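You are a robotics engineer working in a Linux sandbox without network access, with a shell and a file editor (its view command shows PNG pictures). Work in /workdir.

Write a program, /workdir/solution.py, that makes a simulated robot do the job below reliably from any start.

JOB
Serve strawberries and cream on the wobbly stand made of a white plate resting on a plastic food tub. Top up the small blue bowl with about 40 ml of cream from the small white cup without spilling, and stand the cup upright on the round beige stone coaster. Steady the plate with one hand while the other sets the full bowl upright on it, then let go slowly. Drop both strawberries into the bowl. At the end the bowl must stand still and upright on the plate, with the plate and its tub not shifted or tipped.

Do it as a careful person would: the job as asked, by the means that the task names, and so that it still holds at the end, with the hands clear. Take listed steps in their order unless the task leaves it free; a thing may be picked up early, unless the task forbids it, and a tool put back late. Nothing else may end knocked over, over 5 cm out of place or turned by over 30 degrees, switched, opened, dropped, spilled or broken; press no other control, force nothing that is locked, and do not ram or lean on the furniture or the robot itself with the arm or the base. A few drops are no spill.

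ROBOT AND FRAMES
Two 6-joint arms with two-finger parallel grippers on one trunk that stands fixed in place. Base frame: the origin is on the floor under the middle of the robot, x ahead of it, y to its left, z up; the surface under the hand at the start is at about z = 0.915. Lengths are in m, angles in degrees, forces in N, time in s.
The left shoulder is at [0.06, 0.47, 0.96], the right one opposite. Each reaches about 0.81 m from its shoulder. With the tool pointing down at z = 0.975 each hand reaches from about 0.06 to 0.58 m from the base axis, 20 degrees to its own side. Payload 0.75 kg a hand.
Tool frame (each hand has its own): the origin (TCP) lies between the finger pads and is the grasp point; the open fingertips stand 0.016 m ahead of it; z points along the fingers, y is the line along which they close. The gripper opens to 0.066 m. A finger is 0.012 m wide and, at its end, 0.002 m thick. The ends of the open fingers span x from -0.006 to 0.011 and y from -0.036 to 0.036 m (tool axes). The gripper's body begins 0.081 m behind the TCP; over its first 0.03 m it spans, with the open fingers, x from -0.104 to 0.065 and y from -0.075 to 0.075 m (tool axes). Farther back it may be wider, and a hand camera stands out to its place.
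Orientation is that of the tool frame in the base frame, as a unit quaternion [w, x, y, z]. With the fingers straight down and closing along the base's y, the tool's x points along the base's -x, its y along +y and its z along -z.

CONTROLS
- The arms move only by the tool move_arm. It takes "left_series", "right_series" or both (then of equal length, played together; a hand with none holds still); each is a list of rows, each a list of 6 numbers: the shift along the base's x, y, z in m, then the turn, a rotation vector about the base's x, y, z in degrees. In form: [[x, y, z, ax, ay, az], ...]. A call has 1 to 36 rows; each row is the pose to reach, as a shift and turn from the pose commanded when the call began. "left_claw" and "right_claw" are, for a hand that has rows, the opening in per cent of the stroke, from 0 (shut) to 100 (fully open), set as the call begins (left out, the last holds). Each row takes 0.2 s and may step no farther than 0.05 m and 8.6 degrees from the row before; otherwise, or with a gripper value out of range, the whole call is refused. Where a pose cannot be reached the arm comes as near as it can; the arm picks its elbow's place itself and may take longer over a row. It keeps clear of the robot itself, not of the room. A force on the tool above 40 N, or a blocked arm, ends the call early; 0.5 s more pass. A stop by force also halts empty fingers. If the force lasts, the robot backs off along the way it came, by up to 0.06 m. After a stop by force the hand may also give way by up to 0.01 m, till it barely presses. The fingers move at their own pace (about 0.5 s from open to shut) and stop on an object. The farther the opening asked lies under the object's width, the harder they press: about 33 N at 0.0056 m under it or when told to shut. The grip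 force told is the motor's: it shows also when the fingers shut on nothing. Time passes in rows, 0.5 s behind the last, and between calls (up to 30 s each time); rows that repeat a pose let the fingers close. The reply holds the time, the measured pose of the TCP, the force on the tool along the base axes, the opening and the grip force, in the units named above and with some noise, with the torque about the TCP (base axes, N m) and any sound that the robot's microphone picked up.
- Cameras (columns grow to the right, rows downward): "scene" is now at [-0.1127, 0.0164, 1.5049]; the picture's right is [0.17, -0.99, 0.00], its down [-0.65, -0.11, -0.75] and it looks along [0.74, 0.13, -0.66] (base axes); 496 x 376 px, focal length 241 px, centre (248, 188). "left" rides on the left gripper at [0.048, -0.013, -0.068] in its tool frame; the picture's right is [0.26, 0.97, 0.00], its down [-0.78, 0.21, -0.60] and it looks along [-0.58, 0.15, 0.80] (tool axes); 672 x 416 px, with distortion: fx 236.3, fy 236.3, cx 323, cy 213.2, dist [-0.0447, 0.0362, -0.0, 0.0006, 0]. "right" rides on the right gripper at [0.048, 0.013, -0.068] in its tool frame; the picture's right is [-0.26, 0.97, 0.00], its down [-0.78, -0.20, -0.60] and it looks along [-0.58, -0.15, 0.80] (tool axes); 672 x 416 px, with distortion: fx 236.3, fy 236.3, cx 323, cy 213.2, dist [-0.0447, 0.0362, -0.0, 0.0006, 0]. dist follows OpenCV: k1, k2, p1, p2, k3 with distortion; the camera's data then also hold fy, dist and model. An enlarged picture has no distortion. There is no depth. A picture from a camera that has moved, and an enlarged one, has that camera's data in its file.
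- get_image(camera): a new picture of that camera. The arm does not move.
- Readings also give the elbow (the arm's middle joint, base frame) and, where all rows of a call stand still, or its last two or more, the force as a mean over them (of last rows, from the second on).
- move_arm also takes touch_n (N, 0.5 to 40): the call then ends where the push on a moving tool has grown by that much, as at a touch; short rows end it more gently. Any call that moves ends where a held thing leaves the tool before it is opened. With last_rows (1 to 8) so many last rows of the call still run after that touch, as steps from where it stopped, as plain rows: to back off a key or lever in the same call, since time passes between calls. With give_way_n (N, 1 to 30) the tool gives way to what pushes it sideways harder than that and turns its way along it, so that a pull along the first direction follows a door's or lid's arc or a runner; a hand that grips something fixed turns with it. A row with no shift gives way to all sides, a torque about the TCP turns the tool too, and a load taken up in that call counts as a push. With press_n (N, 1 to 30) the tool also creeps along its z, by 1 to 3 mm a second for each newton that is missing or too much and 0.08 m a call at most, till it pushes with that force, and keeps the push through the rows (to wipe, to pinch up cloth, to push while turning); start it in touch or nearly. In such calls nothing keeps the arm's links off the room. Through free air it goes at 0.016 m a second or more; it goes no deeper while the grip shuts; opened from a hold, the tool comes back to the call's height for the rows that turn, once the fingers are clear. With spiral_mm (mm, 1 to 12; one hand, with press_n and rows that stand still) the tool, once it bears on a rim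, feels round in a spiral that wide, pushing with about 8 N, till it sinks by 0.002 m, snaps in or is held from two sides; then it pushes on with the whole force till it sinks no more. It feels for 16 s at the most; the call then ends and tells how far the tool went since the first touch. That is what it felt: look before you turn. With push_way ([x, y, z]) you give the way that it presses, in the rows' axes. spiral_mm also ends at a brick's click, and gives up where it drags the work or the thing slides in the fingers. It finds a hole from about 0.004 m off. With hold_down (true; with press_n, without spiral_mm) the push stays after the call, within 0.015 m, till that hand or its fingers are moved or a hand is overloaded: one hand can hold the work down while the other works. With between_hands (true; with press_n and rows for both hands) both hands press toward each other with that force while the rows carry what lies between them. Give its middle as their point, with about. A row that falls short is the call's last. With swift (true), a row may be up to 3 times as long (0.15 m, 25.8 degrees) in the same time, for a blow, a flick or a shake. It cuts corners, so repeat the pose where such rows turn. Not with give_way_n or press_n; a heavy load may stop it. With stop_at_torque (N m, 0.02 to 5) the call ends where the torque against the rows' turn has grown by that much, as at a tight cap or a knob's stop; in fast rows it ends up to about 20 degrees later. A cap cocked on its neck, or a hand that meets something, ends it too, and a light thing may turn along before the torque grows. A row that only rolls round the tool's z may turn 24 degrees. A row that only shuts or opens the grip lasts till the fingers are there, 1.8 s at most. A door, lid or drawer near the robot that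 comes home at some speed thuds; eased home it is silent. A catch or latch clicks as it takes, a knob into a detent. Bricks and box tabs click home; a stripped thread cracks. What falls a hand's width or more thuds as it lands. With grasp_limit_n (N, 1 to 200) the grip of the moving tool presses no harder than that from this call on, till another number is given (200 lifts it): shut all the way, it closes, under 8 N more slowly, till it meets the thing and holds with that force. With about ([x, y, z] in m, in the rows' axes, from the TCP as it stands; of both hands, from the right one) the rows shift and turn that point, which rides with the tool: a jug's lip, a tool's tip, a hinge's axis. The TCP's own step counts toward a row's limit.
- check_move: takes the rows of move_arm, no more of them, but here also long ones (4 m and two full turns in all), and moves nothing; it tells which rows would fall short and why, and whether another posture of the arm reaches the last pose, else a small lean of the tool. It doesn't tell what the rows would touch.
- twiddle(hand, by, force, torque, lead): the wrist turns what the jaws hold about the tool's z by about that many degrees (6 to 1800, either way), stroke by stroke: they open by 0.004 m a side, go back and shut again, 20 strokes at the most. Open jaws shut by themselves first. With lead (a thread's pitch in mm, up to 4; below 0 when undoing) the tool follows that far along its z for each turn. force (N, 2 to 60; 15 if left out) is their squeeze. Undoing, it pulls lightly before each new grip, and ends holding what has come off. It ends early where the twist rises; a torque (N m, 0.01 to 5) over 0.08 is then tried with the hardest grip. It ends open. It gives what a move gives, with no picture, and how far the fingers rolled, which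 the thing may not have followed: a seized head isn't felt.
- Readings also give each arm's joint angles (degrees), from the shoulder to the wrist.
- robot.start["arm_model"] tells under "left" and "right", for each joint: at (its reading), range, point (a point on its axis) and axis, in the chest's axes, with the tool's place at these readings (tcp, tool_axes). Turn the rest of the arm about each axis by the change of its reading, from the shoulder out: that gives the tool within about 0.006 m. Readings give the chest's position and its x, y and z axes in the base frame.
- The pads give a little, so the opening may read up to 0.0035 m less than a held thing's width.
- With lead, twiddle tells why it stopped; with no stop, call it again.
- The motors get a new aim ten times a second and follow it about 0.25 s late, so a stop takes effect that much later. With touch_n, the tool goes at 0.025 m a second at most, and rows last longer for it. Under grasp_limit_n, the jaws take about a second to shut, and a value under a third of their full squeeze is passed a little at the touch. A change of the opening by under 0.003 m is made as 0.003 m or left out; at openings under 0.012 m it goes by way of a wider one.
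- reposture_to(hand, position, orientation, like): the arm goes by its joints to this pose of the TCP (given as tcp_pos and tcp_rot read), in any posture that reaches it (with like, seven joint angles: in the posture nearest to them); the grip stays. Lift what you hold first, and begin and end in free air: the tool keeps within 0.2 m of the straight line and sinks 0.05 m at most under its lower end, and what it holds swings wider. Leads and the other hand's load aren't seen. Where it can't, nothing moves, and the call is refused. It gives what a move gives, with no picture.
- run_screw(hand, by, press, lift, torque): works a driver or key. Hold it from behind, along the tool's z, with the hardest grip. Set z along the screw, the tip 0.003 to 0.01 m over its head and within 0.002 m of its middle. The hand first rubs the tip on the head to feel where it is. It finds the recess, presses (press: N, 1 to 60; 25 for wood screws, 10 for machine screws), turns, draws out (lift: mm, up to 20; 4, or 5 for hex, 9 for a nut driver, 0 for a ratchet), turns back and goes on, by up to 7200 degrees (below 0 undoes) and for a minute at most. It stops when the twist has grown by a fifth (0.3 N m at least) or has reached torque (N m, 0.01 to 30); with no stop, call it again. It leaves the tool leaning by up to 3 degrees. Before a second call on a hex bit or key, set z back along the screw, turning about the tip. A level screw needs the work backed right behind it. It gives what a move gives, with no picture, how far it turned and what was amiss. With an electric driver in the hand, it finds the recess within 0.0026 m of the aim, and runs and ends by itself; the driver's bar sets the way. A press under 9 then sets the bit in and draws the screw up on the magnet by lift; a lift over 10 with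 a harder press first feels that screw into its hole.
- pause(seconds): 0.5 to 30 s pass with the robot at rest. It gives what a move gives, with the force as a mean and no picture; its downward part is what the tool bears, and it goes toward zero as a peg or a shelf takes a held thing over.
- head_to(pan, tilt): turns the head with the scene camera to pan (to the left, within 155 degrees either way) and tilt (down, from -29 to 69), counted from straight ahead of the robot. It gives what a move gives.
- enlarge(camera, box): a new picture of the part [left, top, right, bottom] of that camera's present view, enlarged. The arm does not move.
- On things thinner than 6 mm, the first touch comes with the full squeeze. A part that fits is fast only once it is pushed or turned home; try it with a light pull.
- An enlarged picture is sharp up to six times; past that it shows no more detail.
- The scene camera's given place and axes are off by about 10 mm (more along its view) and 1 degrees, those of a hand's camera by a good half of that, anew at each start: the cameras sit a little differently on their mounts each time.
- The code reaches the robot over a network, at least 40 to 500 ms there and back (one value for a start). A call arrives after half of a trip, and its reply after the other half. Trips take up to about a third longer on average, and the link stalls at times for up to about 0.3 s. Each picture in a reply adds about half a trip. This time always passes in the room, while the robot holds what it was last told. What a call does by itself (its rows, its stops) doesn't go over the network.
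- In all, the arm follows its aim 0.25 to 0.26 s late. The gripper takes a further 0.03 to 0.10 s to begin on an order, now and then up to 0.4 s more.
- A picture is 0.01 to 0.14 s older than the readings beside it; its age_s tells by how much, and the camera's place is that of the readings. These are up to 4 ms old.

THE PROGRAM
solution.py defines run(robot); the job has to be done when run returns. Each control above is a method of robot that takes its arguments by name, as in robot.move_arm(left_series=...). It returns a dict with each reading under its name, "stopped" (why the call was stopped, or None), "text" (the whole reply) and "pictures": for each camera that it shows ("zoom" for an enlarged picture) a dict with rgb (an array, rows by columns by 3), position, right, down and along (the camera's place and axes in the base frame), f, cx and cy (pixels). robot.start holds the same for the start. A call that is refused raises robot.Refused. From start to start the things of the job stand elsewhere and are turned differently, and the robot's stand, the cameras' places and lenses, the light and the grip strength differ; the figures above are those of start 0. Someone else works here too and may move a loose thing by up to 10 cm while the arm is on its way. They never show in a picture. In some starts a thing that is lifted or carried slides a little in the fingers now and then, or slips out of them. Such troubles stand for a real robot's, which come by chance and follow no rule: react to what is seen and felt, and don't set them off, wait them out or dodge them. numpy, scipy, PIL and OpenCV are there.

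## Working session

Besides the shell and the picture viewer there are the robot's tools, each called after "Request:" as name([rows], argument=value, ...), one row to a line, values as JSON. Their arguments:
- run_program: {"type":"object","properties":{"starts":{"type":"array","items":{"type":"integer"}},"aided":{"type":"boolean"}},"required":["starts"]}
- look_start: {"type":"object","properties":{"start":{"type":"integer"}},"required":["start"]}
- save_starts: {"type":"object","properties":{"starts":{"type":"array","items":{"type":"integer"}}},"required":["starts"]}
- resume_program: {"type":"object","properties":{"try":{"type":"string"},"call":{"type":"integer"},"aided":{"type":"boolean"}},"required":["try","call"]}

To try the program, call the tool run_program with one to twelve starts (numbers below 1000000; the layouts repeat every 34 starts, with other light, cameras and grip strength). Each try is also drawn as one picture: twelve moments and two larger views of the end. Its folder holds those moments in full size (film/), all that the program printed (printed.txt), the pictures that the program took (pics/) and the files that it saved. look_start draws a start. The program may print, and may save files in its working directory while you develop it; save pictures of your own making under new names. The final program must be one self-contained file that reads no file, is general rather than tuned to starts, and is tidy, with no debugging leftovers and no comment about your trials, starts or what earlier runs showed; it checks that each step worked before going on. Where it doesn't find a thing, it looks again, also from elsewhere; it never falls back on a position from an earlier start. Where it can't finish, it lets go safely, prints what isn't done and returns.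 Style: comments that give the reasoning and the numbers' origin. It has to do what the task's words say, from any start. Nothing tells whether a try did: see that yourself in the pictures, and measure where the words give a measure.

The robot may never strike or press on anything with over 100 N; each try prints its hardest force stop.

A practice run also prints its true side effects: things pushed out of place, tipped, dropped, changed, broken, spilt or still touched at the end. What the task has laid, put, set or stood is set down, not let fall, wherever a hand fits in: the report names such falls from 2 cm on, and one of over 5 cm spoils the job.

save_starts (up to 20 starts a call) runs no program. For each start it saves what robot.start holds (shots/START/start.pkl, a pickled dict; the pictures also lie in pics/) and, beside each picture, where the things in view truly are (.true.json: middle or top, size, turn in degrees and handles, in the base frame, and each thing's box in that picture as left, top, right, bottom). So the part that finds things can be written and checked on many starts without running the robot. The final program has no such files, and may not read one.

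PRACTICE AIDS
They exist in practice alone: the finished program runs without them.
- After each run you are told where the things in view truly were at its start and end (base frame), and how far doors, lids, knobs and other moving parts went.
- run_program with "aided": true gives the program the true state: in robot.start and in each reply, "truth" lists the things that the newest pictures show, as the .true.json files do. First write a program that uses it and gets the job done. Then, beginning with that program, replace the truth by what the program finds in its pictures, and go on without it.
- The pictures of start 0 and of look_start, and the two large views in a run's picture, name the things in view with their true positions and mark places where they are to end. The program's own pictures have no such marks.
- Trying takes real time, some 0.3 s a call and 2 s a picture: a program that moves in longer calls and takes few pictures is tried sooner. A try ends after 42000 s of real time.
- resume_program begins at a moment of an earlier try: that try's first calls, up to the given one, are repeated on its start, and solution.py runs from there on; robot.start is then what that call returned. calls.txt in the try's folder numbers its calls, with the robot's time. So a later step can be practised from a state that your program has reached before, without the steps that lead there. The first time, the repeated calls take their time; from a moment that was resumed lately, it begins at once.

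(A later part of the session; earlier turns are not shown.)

```bash
cd /workdir && ls -la . dev runs
```

```text
.:
total 48
drwxr-xr-x  7 agent agent 4096 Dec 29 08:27 .
drwxr-xr-x 22 root  root  4096 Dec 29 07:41 ..
drwxr-xr-x  2 agent agent 4096 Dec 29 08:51 dev
drwxr-xr-x  2 agent agent 4096 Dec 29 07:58 pics
drwxr-xr-x 12 agent agent 4096 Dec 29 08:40 runs
-rw-r--r--  1 agent agent  603 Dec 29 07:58 sheet.py
drwxr-xr-x 33 agent agent 4096 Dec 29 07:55 shots
-rw-r--r--  1 agent agent 4977 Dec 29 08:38 solution.py
drwxr-xr-x  3 agent agent 4096 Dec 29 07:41 start0
-rw-r--r--  1 agent agent  829 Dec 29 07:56 summ.py

dev:
total 100
drwxr-xr-x 2 agent agent  4096 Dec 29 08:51 .
drwxr-xr-x 7 agent agent  4096 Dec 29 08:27 ..
-rw-r--r-- 1 agent agent  1515 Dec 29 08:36 c1.py
-rw-r--r-- 1 agent agent  3746 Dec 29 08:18 kin0.py
-rw-r--r-- 1 agent agent   633 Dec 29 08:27 m1.py
-rw-r--r-- 1 agent agent   590 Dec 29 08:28 m2.pkl
-rw-r--r-- 1 agent agent  3739 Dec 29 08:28 m2.py
-rw-r--r-- 1 agent agent   906 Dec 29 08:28 m3.py
-rw-r--r-- 1 agent agent  1703 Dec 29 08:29 m4.py
-rw-r--r-- 1 agent agent  3662 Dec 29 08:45 m5.py
-rw-r--r-- 1 agent agent  1884 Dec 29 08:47 m6.py
-rw-r--r-- 1 agent agent  9832 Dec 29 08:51 p1_geom.py
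-rw-r--r-- 1 agent agent 17749 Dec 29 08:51 p2_vision.py
-rw-r--r-- 1 agent agent  1134 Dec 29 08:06 t1.py
-rw-r--r-- 1 agent agent  1450 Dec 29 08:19 t2.py
-rw-r--r-- 1 agent agent  1231 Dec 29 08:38 t3.py
-rw-r--r-- 1 agent agent  1055 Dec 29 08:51 v1.py
-rw-r--r-- 1 agent agent  4276 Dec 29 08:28 vis0.py

runs:
total 48
drwxr-xr-x 12 agent agent 4096 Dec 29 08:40 .
drwxr-xr-x  7 agent agent 4096 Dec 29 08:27 ..
drwxr-xr-x  4 agent agent 4096 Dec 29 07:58 003_start3
drwxr-xr-x  4 agent agent 4096 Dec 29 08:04 004_start2
drwxr-xr-x  4 agent agent 4096 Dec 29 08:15 005_start2
drwxr-xr-x  4 agent agent 4096 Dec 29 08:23 006_start0
drwxr-xr-x  4 agent agent 4096 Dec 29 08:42 007_start0
drwxr-xr-x  4 agent agent 4096 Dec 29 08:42 007_start10
drwxr-xr-x  4 agent agent 4096 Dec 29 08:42 007_start12
drwxr-xr-x  4 agent agent 4096 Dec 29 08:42 007_start30
drwxr-xr-x  4 agent agent 4096 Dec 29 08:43 007_start5
drwxr-xr-x  4 agent agent 4096 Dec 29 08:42 007_start6
```

```bash
cd /workdir && cat dev/p1_geom.py
```

```text
"""Serve strawberries and cream on a plate that rests on a food tub.

The head camera maps the counter. A planner with a ball model of the arms picks
grasps and paths that clear what was seen, above all the television beside the
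cup. The hands lie some millimetres and degrees from where they are read, so
every approach is steered by fitting the thing's outline in the hand's camera.
The cream is measured by how far its level rises in the bowl.

Lengths are in metres; angles are in radians unless a name says otherwise.
"""
import copy

import cv2
import numpy as np
from scipy import ndimage
from scipy.spatial.transform import Rotation

X, Y, Z = 0, 1, 2
UP = np.array([0.0, 0.0, 1.0])
rad = np.radians
COUNTER = 0.915  # height of the work surface, from the job's description


class Trouble(Exception):
    """A step did not work out; the message says what was seen or felt."""


# ---------------------------------------------------------------- geometry

def turn(axis, angle):
    """Rotation matrices about a base axis, for any array of angles."""
    angle = np.asarray(angle, float)
    i, j = (axis + 1) % 3, (axis + 2) % 3
    m = np.zeros(angle.shape + (3, 3))
    m[..., axis, axis] = 1
    m[..., i, i] = m[..., j, j] = np.cos(angle)
    m[..., j, i] = np.sin(angle)
    m[..., i, j] = -np.sin(angle)
    return m


def spin(vector):
    return Rotation.from_rotvec(vector).as_matrix()


def spin_between(start, end):
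    """Rotation vector, in base axes, that takes one orientation to another."""
    return Rotation.from_matrix(end @ start.T).as_rotvec()


def apply(rot, vector):
    return (rot @ np.asarray(vector, float)[..., None])[..., 0]


def flip(rot):
    return np.swapaxes(rot, -1, -2)


def heading(azimuth):
    return turn(Z, azimuth)[..., X]


def bearing(vector):
    return np.arctan2(vector[..., Y], vector[..., X])


def apart(a, b):
    """Distance as seen from above."""
    return np.linalg.norm((a - b)[..., :2], axis=-1)


def aim(azimuth, pitch, roll=0.0):
    """Tool orientation: fingers toward the azimuth, pitched below level."""
    return turn(Z, azimuth) @ turn(Y, np.pi / 2 + pitch) @ turn(Z, roll)


def eased(count):
    """Fractions of a move that starts and ends gently, so cream won't slosh."""
    return (1 - np.cos(np.pi * np.arange(1, count + 1) / count)) / 2


# -------------------------------------------------------------- kinematics

# Link lengths as in robot.start["arm_model"]. The joints here are waist,
# shoulder, elbow, forearm roll, wrist bend and wrist roll, none mirrored.
SHOULDER = {"left": np.array([0.06, 0.47, 0.96]), "right": np.array([0.06, -0.47, 0.96])}
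UPPER_ARM, FOREARM, HAND = 0.3058, 0.300, 0.1997
KINK = rad(11.23)  # the elbow sits this far ahead of the upper arm's line
# Inside the joint ranges; the elbow is also kept from straight and the wrist
# from unbent, where small moves of the tool need large moves of the joints.
Q_LOW = rad([-110, -95, 20, -165, 10, -160])
Q_HIGH = rad([110, 70, 170, 165, 129, 160])
STROKE = 0.066
TIP = 0.016  # the fingertips stand this far ahead of the TCP


def forward(side, q):
    """Elbow, TCP and tool orientation for any array of joint angles."""
    q = np.moveaxis(np.asarray(q), -1, 0)
    waist = turn(Z, q[0])
    elbow = SHOULDER[side] + UPPER_ARM * (waist @ turn(Y, q[1] + KINK))[..., Z]
    forearm = waist @ turn(Y, q[1] + q[2])
    rot = forearm @ turn(Z, q[3]) @ turn(Y, q[4]) @ turn(Z, q[5])
    return elbow, elbow + FOREARM * forearm[..., Z] + HAND * rot[..., Z], rot


def inverse(side, tcp, rot):
    """Joint angles, elbow up; a pose out of reach gets a straight elbow."""
    wrist = tcp - HAND * rot[..., Z] - SHOULDER[side]
    square = np.sum(wrist ** 2, -1)
    bend = np.arccos(np.clip((square - UPPER_ARM ** 2 - FOREARM ** 2) / (2 * UPPER_ARM * FOREARM), -1, 1))
    lean = (np.arctan2(apart(wrist, 0), wrist[..., Z])
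            - np.arctan2(FOREARM * np.sin(bend), UPPER_ARM + FOREARM * np.cos(bend)))
    m = flip(turn(Z, bearing(wrist)) @ turn(Y, lean + bend)) @ rot
    return np.stack([bearing(wrist), lean - KINK, bend + KINK, bearing(m[..., Z]),
                     np.arccos(np.clip(m[..., Z, Z], -1, 1)), np.arctan2(m[..., Z, Y], -m[..., Z, X])], -1)


def hand_balls(side, opening):
    """Balls (x, y, z, radius) in the tool frame that cover the hand.

    Sizes follow the robot's description and pictures of the gripper. The
    first TIP_BALLS are the finger ends, which go close to things on purpose.
    """
    finger = [(0.003, 0.001, 0.011, 0.006), (0.003, 0.003, -0.004, 0.009), (0.001, 0.007, -0.022, 0.014),
              (-0.012, 0.012, -0.045, 0.016), (0.012, 0.012, -0.045, 0.016),
              (-0.014, 0.014, -0.066, 0.018), (0.014, 0.014, -0.066, 0.018)]
    fingers = [(x, sign * (opening / 2 + y), z, r) for x, y, z, r in finger for sign in (-1, 1)]
    rail = [(x, y, -0.088, 0.021) for x in (-0.012, 0.012) for y in np.linspace(-0.054, 0.054, 5)]
    cameras = [(0.048, -0.013 if side == "left" else 0.013, -0.068, 0.016),
               (-0.08, 0, -0.1, 0.031), (-0.045, 0, -0.11, 0.022)]
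    wrist = [(0, 0, -0.12, 0.032), (0, 0, -0.16, 0.035), (0, 0, -0.2, 0.038)]
    return np.array(fingers + rail + cameras + wrist)


TIP_BALLS = 6
# Fraction of the way along the link, and radius.
FOREARM_BALLS = np.array([(0, 0.06), (0.15, 0.045), (0.3, 0.03), (0.42, 0.028), (0.54, 0.028),
                          (0.66, 0.036), (0.78, 0.04), (0.89, 0.04)])
UPPER_ARM_BALLS = np.array([(0.3, 0.05), (0.55, 0.05), (0.8, 0.05)])


def arm_balls(side, q, hand):
    """Centres and radii, in the base frame, of the hand's and links' balls."""
    elbow, tcp, rot = forward(side, q)
    elbow, wrist = elbow[..., None, :], (tcp - HAND * rot[..., Z])[..., None, :]
    centres = np.concatenate([tcp[..., None, :] + hand[:, :3] @ flip(rot),
                              elbow + (wrist - elbow) * FOREARM_BALLS[:, :1],
                              SHOULDER[side] + (elbow - SHOULDER[side]) * UPPER_ARM_BALLS[:, :1]], -2)
    return centres, np.concatenate([hand[:, 3], FOREARM_BALLS[:, 1], UPPER_ARM_BALLS[:, 1]])


# ---------------------------------------------------------------- planning
# An obstacle is a function that gives, for balls, the gap to it as a multiple
# of the margin wanted there: 1 is just enough "room", 0 is touching.

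def block(origin, yaw, low, high, margin):
    middle, half = np.add(low, high) / 2, np.subtract(high, low) / 2

    def room(centres, radii):
        out = np.abs((centres - origin) @ turn(Z, yaw) - middle) - half
        return (np.linalg.norm(np.maximum(out, 0), axis=-1) + np.minimum(out.max(-1), 0) - radii) / margin
    return room


def post(foot, radius, height, margin):
    def room(centres, radii):
        side = apart(centres, foot) - radius
        above = np.abs(centres[..., Z] - foot[Z] - height / 2) - height / 2
        inside = np.minimum(np.maximum(side, above), 0)
        return (np.hypot(np.maximum(side, 0), np.maximum(above, 0)) + inside - radii) / margin
    return room


def ball_cluster(others, other_radii, margin):
    def room(centres, radii):
        square = np.sum(centres ** 2, -1)[..., None] - 2 * centres @ others.T + np.sum(others ** 2, -1)
        return ((np.sqrt(np.maximum(square, 0)) - other_radii).min(-1) - radii) / margin
    return room


def counter_top(margin):
    return lambda centres, radii: (centres[..., Z] - radii - COUNTER) / margin


def sparing(obstacle, count=TIP_BALLS):
    """The same obstacle, but free to the hand's first balls."""
    return lambda centres, radii: obstacle(centres[..., count:, :], radii[count:])


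def rooms(side, q, hand, obstacles):
    """Room to each obstacle and, last, to the joint limits (margin 8 degrees)."""
    centres, radii = arm_balls(side, q, hand)
    joints = np.minimum(q - Q_LOW, Q_HIGH - q).min(-1) / rad(8)
    return np.stack([obstacle(centres, radii).min(-1) for obstacle in obstacles] + [joints], -1)


def merit(room):
    """Zero where all margins are kept with half as much again to spare."""
    return -np.sum(np.maximum(1.5 - room, 0) ** 2 + 8 * np.maximum(0.9 - room, 0) ** 2, -1)


LEAST_ROOM = 0.4  # less than this is within the errors of map and arm


def plan(side, start, goal, spread, joints_of, hand, obstacles):
    """A smooth path from start to goal, as a function of the fraction done.

    The path is a cubic curve through whatever space joints_of maps to joint
    angles. Its two bulges are searched by the cross-entropy method.
    """
    def curve(bulges, t):
        t = t[:, None]
        return (start + (goal - start) * t + 3 * t * (1 - t) ** 2 * bulges[..., :1, :]
                + 3 * t ** 2 * (1 - t) * bulges[..., 1:, :])

    random = np.random.default_rng(0)
    for widening in (1, 2, 3):
        mean, width = np.zeros((2, len(start))), np.tile(spread, (2, 1)) * widening
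        best = mean
        for _ in range(9):
            tries = np.concatenate([best[None], random.normal(mean, width, (24 * widening + 16,) + mean.shape)])
            q = joints_of(curve(tries, np.linspace(0, 1, 24)))
            steps = np.diff(q, axis=1)
            cost = (np.sum(steps ** 2 * [2, 2, 2, 0.5, 0.5, 0.3], axis=(1, 2))
                    - merit(rooms(side, q, hand, obstacles)).mean(1))
            elite = tries[np.argsort(cost)[:8]]
            best, mean, width = elite[0], elite.mean(0), 0.35 * width + 0.7 * elite.std(0)
        q = joints_of(curve(best, np.linspace(0, 1, 80)))
        room = rooms(side, q, hand, obstacles)
        # A path can't have more room than its own ends have.
        needed = np.minimum(LEAST_ROOM, np.minimum(room[0], room[-1]) - 0.15)
        if np.all(room >= needed) and np.abs(np.diff(q, axis=0)).max() < rad(12):
            return lambda t: joints_of(curve(best, t))
    raise Trouble(f"no free way for the {side} arm")
```

```bash
cd /workdir && cat dev/p2_vision.py
```

```text
# ------------------------------------------------------------------ vision

# Colour measures, as weights on the logarithms of red, green and blue. Their
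# steps across an edge do not depend on exposure or colour cast.
LIGHT = (0.33, 0.34, 0.33)
DARK = (-0.2, -0.2, -0.2)
WHITE = (0, 0, 1)
COOL = (-1, 0, 1)
TEAL = (-1, 0.5, 0.5)
RED = (0.6, -0.3, -0.3)
BEIGE = (-0.6, 2.4, -1.4)


class View:
    """An undistorted picture and the place of its camera."""

    def __init__(self, picture):
        self.rgb = picture["rgb"]
        self.logs = np.log(cv2.GaussianBlur(self.rgb.astype(np.float32), (0, 0), 0.8) + 12)
        self.eye = np.array(picture["position"], float)
        self.axes = Rotation.from_matrix([picture[k] for k in ("right", "down", "along")]).as_matrix()
        self.focal = picture["f"]
        self.centre = np.array([picture["cx"], picture["cy"]]) - 0.5
        self.size = np.array(self.rgb.shape[1::-1])
        self.covered = np.zeros(self.rgb.shape[:2], np.uint8)  # where the robot is in the way
        self.measures = {}

    def placed(self, eye, axes):
        view = copy.copy(self)
        view.eye, view.axes = eye, axes
        return view

    def moved(self, change, pivot):
        """The camera shifted by change[:3] and turned by change[3:] about the pivot."""
        rot = spin(change[3:])
        return self.placed(pivot + change[:3] + rot @ (self.eye - pivot), self.axes @ rot.T)

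    def depth(self, points):
        return (points - self.eye) @ self.axes[Z]

    def project(self, points):
        local = (points - self.eye) @ self.axes.T
        return local[..., :2] / np.maximum(local[..., 2:], 1e-3) * self.focal + self.centre

    def measure(self, weights):
        if weights not in self.measures:
            self.measures[weights] = self.logs @ np.float32(weights)
        return self.measures[weights]

    def shows(self, pixels):
        inside = np.all((pixels > 2) & (pixels < self.size - 3), -1)
        return inside & (sample(self.covered, pixels, order=0) == 0)

    def cover(self, points, border):
        """Mark the hull of these points as hidden."""
        hull = cv2.convexHull(np.clip(self.project(points), -2e4, 2e4).astype(np.int32))
        cv2.fillConvexPoly(self.covered, hull, 1)
        cv2.polylines(self.covered, [hull], True, 1, max(1, int(2 * border)))

    def cover_balls(self, centres, radii):
        depths = self.depth(centres)
        for pixel, depth, radius in zip(self.project(centres), depths, radii):
            if depth > 0.1:
                cv2.circle(self.covered, tuple(int(v) for v in pixel), int(radius * self.focal / depth), 1, -1)


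def sample(image, pixels, order=1):
    return ndimage.map_coordinates(image, [pixels[..., 1], pixels[..., 0]], order=order, mode="nearest")


# An edge is (colour measure, points, tangents, outward directions); the
# measure is higher on its inner side. A model is a function that gives the
# edges which show from an eye's place.

def segment(colour, start, end, outward, count):
    start, end = np.array(start, float), np.array(end, float)
    return (colour, np.linspace(start, end, count), np.tile(end - start, (count, 1)), np.tile(outward, (count, 1)))


def arc(colour, radius, height, angles, inward=False):
    out = heading(angles)
    return colour, out * radius + UP * height, heading(angles + np.pi / 2), -out if inward else out


class Round:
    """An upright round thing, given by (radius, height) pairs from its foot up."""

    def __init__(self, name, profile, colour, rim=None):
        self.name, self.profile, self.colour = name, np.array(profile), colour
        self.rim = rim  # inner radius of a rim that shows as a light ring
        self.radius = self.profile[:, 0].max()
        self.top_radius, self.height = profile[-1]
        self.size = np.hypot(self.radius, self.height / 2)

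    def edges(self, eye, spacing=None):
        """The outline: it runs where faces toward the eye meet faces away from it."""
        count = int(2 * np.pi * self.radius / spacing) if spacing else 96
        angles = bearing(eye) + 2 * np.pi * np.arange(count) / count
        facing = np.full(count, eye[Z] < 0)
        edges = []
        for (r0, z0), (r1, z1) in zip(self.profile[:-1], self.profile[1:]):
            flare = (r1 - r0) / (z1 - z0)
            limit = (r0 + flare * (eye[Z] - z0)) / max(apart(eye, 0), 1e-6)
            below, facing = facing, np.cos(angles - bearing(eye)) > limit
            if abs(limit) < 1:
                steps = max(1, int((z1 - z0) * count / (2 * np.pi * self.radius)))
                ends = [np.array([r0, 0, z0]) + np.array([r1 - r0, 0, z1 - z0]) * f
                        for f in (0.45 / steps, 1 - 0.5 / steps)]
                for rot in turn(Z, bearing(eye) + np.array([-1, 1]) * np.arccos(limit)):
                    edges.append(segment(self.colour, rot @ ends[0], rot @ ends[1], rot @ [1, 0, -flare], steps))
            edges.append(self.crease(r0, z0, angles[facing != below], eye))
        from_above = eye[Z] > self.height
        if self.rim and eye[Z] > self.height + 0.15 * apart(eye, 0):
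            edges.append(arc(LIGHT, self.top_radius, self.height, angles))
            edges.append(arc(LIGHT, self.rim, self.height, angles, inward=True))
        else:
            edges.append(self.crease(self.top_radius, self.height, angles[facing != from_above], eye))
        return edges

    def crease(self, radius, height, angles, eye):
        colour, points, tangents, _ = arc(self.colour, radius, height, angles)
        return colour, points, tangents, points - UP * self.height / 2

    def at(self, foot):
        return lambda eye: [(c, p + foot, t, o) for c, p, t, o in self.edges(eye - foot)]


# The things' shapes, measured by fitting these outlines to close pictures.
CUP = Round("cup", [(0.022, 0), (0.030, 0.020), (0.028, 0.050)], COOL, rim=0.0248)
BOWL = Round("bowl", [(0.0357, 0), (0.0437, 0.060)], TEAL)
COASTER = Round("coaster", [(0.049, 0.006), (0.049, 0.007)], BEIGE)
PLATE = Round("plate", [(0.092, 0.0165), (0.092, 0.0195)], WHITE)
BERRY = Round("strawberry", [(0.009, 0), (0.0155, 0.008), (0.016, 0.015), (0.0125, 0.025), (0.004, 0.036)], RED)
TUB_HEIGHT = 0.063  # with its lid; the plate's foot is this far above the counter
TUB_RADIUS = 0.082  # to the lid's corners
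PLATE_FLOOR = 0.0065  # above the plate's foot
FLANGE_SLOPE = rad(11)
BOWL_FLARE = np.arctan2(BOWL.top_radius - BOWL.profile[0, 0], BOWL.height)
BOWL_WALL = 0.002


def television_edges(corner):
    """Left and lower edge of the screen; corner is on the counter below them."""
    return lambda eye: [
        segment(DARK, corner + [0.012, 0, 0.07], corner + [0.012, 0, 0.2], [0, 1, 0], 25),
        segment(DARK, corner + [-0.012, -0.004, 0.04], corner + [-0.012, -0.2, 0.04], -UP, 25)]


def television_blocks(corner):
    """Screen, the bulge on its back and its left foot, measured in pictures."""
    return [block(corner, 0, [-0.014, -0.58, 0.04], [0.014, 0.003, 0.362], 0.028),
            block(corner, 0, [-0.047, -0.50, 0.055], [0, -0.08, 0.228], 0.028),
            block(corner, 0, [-0.097, -0.04, 0], [0.097, -0.008, 0.016], 0.015),
            block(corner, 0, [-0.055, -0.05, 0], [0.055, -0.02, 0.045], 0.015)]


def finger_corners(sign, opening):
    """Corners of a finger's end, and the directions of its long edges."""
    y = sign * opening / 2
    return (np.array([0.0083, y, TIP]), np.array([-0.0014, y, TIP]),
            np.array([0.214, sign * 0.42, -1]), np.array([-0.34, sign * 0.09, -1]))


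def finger_edges(opening):
    edges = []
    for sign in (-1, 1):
        near, far, outer, inner = finger_corners(sign, opening)
        back = near + [0, sign * 0.002, 0]
        edges += [segment(DARK, back + 0.002 * outer, back + 0.014 * outer, [1, 0.3 * sign, 0.5], 10),
                  segment(DARK, 0.85 * near + 0.15 * far, 0.15 * near + 0.85 * far, [0, -sign, 0], 8),
                  segment(DARK, far + 0.002 * inner, far + 0.014 * inner, [0, -sign, 0], 10)]
    return lambda eye: edges


def finger_hull(sign, opening):
    near, far, outer, inner = finger_corners(sign, opening)
    inner_face = [1, 0, 1]
    return np.array([near, far, near + [0, sign * 0.002, 0], near + 0.05 * outer, far + 0.07 * inner,
                     near + 0.05 * outer * inner_face, far + 0.07 * inner * inner_face])


def trace(view, model):
    """The model's points that show: colours, places, pixels and outward normals."""
    edges = model(view.eye)
    colours = np.concatenate([np.tile(edge[0], (len(edge[1]), 1)) for edge in edges])
    points, tangents, outward = (np.concatenate([edge[k] for edge in edges]) for k in (1, 2, 3))
    pixels = view.project(points)
    along = view.project(points + 1e-4 * tangents) - pixels
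    normals = along[:, ::-1] * [1, -1] / (np.linalg.norm(along, axis=1, keepdims=True) + 1e-12)
    normals *= np.sign(np.sum(normals * (view.project(points + 1e-4 * outward) - pixels), 1))[:, None]
    ahead = view.depth(points) > 0.02
    return colours[ahead], points[ahead], pixels[ahead], normals[ahead]


def colour_at(view, colours, pixels):
    """Each point's own colour measure; points run along the first axis."""
    values = np.zeros(pixels.shape[:-1])
    for colour in np.unique(colours, axis=0):
        rows = np.all(colours == colour, 1)
        values[rows] = sample(view.measure(tuple(colour)), pixels[rows])
    return values


def match_outline(view, colours, pixels, normals, reach, gap):
    """Where the outline, shifted up to reach and scaled a little, has most contrast."""
    steps = np.arange(-reach, reach + gap, gap)
    shifts = np.stack(np.meshgrid(steps, steps), -1).reshape(-1, 2)
    shifts = shifts[np.linalg.norm(shifts, axis=1) <= reach + gap / 2]
    some = slice(None, None, 1 + len(pixels) // 110)
    middle = pixels.mean(0)
    best = (-np.inf, pixels)
    for scale in (1, 0.95, 1.05, 0.9, 1.1):
        scaled = middle + (pixels - middle) * scale
        spots, across = scaled[some, None] + shifts, gap * normals[some, None]
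        contrast = colour_at(view, colours[some], spots - across) - colour_at(view, colours[some], spots + across)
        score = (np.clip(contrast, -0.1, 0.15) * view.shows(spots)).mean(0)
        if score.max() > best[0]:
            best = (score.max(), scaled + shifts[score.argmax()])
    return best[1]


def nearest_edges(view, colours, pixels, normals, reach):
    """Distance along each normal to a falling edge, and whether there is one."""
    offsets = np.arange(-np.ceil(reach) - 1.5, np.ceil(reach) + 1.6, 0.5)
    spots = pixels[:, None] + normals[:, None] * offsets[:, None]
    along = normals[:, None, ::-1] * [1, -1]
    profile = sum(colour_at(view, colours, spots + k * along) for k in (-1, 0, 1)) / 3
    fall = profile[:, :-4] - profile[:, 4:]
    before, here, after = fall[:, :-2], fall[:, 1:-1], fall[:, 2:]
    offsets = offsets[3:-3]
    peaks = (here >= before) & (here > after) & (here > 0.015)
    # Strength counts, but a faint edge close by beats a strong one far off.
    score = peaks * np.sqrt(np.clip(here, 0, 0.3)) * np.exp(-0.8 * (offsets / reach) ** 2)
    pick = np.arange(len(pixels)), score.argmax(1)
    a, b, c = before[pick], here[pick], after[pick]
    distance = offsets[pick[1]] + 0.25 * (a - c) / np.minimum(a - 2 * b + c, -1e-9) * peaks[pick]
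    return distance, peaks[pick] & view.shows(pixels + normals * distance[:, None])


class Fit:
    """Fits a camera's place to a model's edges: one step of a Kalman filter.

    view_of maps a parameter vector to a placed view; mean and cov are what was
    known of it before. The outline is first sought within `search` pixels.
    Afterwards `support` is the share of the `seen` points that lie on an edge.
    """

    def __init__(self, view_of, model, mean, cov, search):
        self.view_of, self.model, self.prior, self.prior_info = view_of, model, mean, np.linalg.inv(cov)
        self.mean, self.cov, self.support, self.seen = mean, cov, 0.0, 0.0
        view = view_of(mean)
        colours, points, pixels, normals = trace(view, model)
        if len(points) < 12:
            return
        per_mm = 1e-3 * view.focal / np.median(view.depth(points))
        gap = max(1.5, 1.3 * per_mm, search / 22)
        self.noise = max(0.4, 0.25 * per_mm)  # pixels; the shapes are true to about 0.25 mm
        if search:
            targets = match_outline(view, colours, pixels, normals, search, gap)
            shown = view.shows(targets)
            self.solve(points[shown], targets[shown], normals[shown], 2 * gap)
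        fine = max(1.5, 0.6 * per_mm)
        for reach in np.geomspace(2.2 * gap, fine, 6):
            view = view_of(self.mean)
            colours, points, pixels, normals = trace(view, model)
            distance, found = nearest_edges(view, colours, pixels, normals, reach)
            if found.sum() < 10:
                return
            self.solve(points[found], (pixels + normals * distance[:, None])[found], normals[found], reach / 3)
        shown = view.shows(pixels)
        self.seen = shown.mean()
        self.support = np.sum(found & shown & (np.abs(distance) < 0.7 * fine)) / max(shown.sum(), 1)

    def solve(self, points, targets, normals, tolerance):
        def misses(x):
            return np.sum((self.view_of(x).project(points) - targets) * normals, 1)

        for _ in range(3):
            miss = misses(self.mean)
            slope = np.stack([(misses(self.mean + 1e-6 * e) - miss) / 1e-6 for e in np.eye(len(self.mean))], 1)
            # Neighbouring points err alike, so only every fourth counts as news.
            weight = 0.25 / self.noise ** 2 / (1 + (miss / tolerance) ** 2)
            self.cov = np.linalg.inv(self.prior_info + slope.T @ (slope * weight[:, None]))
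            self.mean = self.mean - self.cov @ (self.prior_info @ (self.mean - self.prior) + slope.T @ (weight * miss))

    def holds(self, support, seen=0.35):
        return self.support >= support and self.seen >= seen


def spread(*sigmas):
    return np.diag(np.square(sigmas))


def fit_on_counter(view, model, search):
    """The fit of a thing that stands upright at a known height; it gives the shift in x and y."""
    return Fit(lambda x: view.placed(view.eye - [x[0], x[1], x[2]], view.axes), model,
               np.zeros(3), spread(0.03, 0.03, 0.0015), search)


def band(values, low, high, soft):
    return np.clip((values - low) / soft + 0.5, 0, 1) * np.clip((high - values) / soft + 0.5, 0, 1)


def counter_grid(height, step):
    """Places on the part of the counter that the arms can reach."""
    x, y = np.meshgrid(np.arange(0.24, 0.86, step), np.arange(-0.66, 0.66, step), indexing="ij")
    return np.stack([x, y, np.full_like(x, height)], -1)


def likeness(view, thing):
    """How much each pixel looks like the thing, from 0 to 1.

    Colours are taken against the counter's own, which removes exposure and
    colour cast. The bands enclose what the things showed in varied light.
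    """
    pixels = view.project(counter_grid(COUNTER, 0.02).reshape(-1, 3))
    logs = np.stack([sample(view.logs[..., k], pixels[view.shows(pixels)]) for k in range(3)], -1)
    logs = logs[logs.mean(1) > np.median(logs.mean(1)) - 0.3]
    red, green, blue = np.moveaxis(view.logs - np.median(logs, 0), -1, 0)
    light, warm, yellow = (red + green + blue) / 3, red - blue, green - (red + blue) / 2
    if thing is PLATE:
        return band(light, 0.08, 9, 0.1) * band(warm, -9, -0.16, 0.1)
    if thing is CUP:
        return band(light, -0.45, 9, 0.2) * band(warm, -0.5, -0.12, 0.08)
    if thing is BOWL:
        return band(light, -1.3, 0, 0.2) * band(warm, -9, -0.35, 0.15) * band(yellow, 0.04, 9, 0.04)
    if thing is COASTER:
        return band(light, -0.3, 9, 0.2) * band(warm, -0.12, 0.45, 0.08) * band(yellow, 0.028, 9, 0.03)
    if thing is BERRY:
        return band(warm, 0.5, 9, 0.3) * band(light, -1.2, 9, 0.2)
    return band(light, -9, -1.1, 0.4)  # the television


def peaks(grid, score, least, separation, count):
    found = []
    score = score.copy()
    while len(found) < count and score.max() > least:
        found.append(grid.reshape(-1, 3)[score.argmax()])
        score[apart(grid, found[-1]) < separation] = -1
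    return found


def candidates(view, thing, height):
    """Likely feet of the thing: its colour inside its outline, and not around it."""
    like = cv2.GaussianBlur(likeness(view, thing).astype(np.float32), (0, 0), 0.7)
    feet = counter_grid(height, 0.008)
    eye = view.eye - feet.mean((0, 1))
    edges = thing.edges(np.array([apart(eye, 0), 0, eye[Z]]), thing.radius / 4)
    outline = np.concatenate([edge[1] for edge in (edges[:-1] if thing.rim else edges)])
    middle = UP * thing.profile[:, 1].mean()
    to_eye = flip(turn(Z, bearing(view.eye - feet)))

    def share(scale):
        pixels = view.project(feet[..., None, :] + (middle + (outline - middle) * scale) @ to_eye)
        return (sample(like, pixels) * view.shows(pixels)).mean(-1)

    border = 0.008 / thing.radius
    score = (share(1 - min(border, 0.35)) + share(0.6)) / 2 - share(1 + 1.4 * border)
    return peaks(feet, score, 0.15, 0.035, 4)


def television_corner(view):
    """The screen's lower left corner: dark right of and above it, light around it."""
    like = likeness(view, None)
    corners = counter_grid(COUNTER, 0.006)
    score = 1.0
    for _, points, _, outward in television_edges(np.zeros(3))(view.eye):
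        inner, outer = (sample(like, view.project(corners[..., None, :] + (points + k * outward)[::2]))
                        for k in (-0.012, 0.012))
        score = score * np.maximum(inner - outer, 0).mean(-1)
    found = peaks(corners, score, 0.2, 0.05, 1)
    return found[0] if found else None
```

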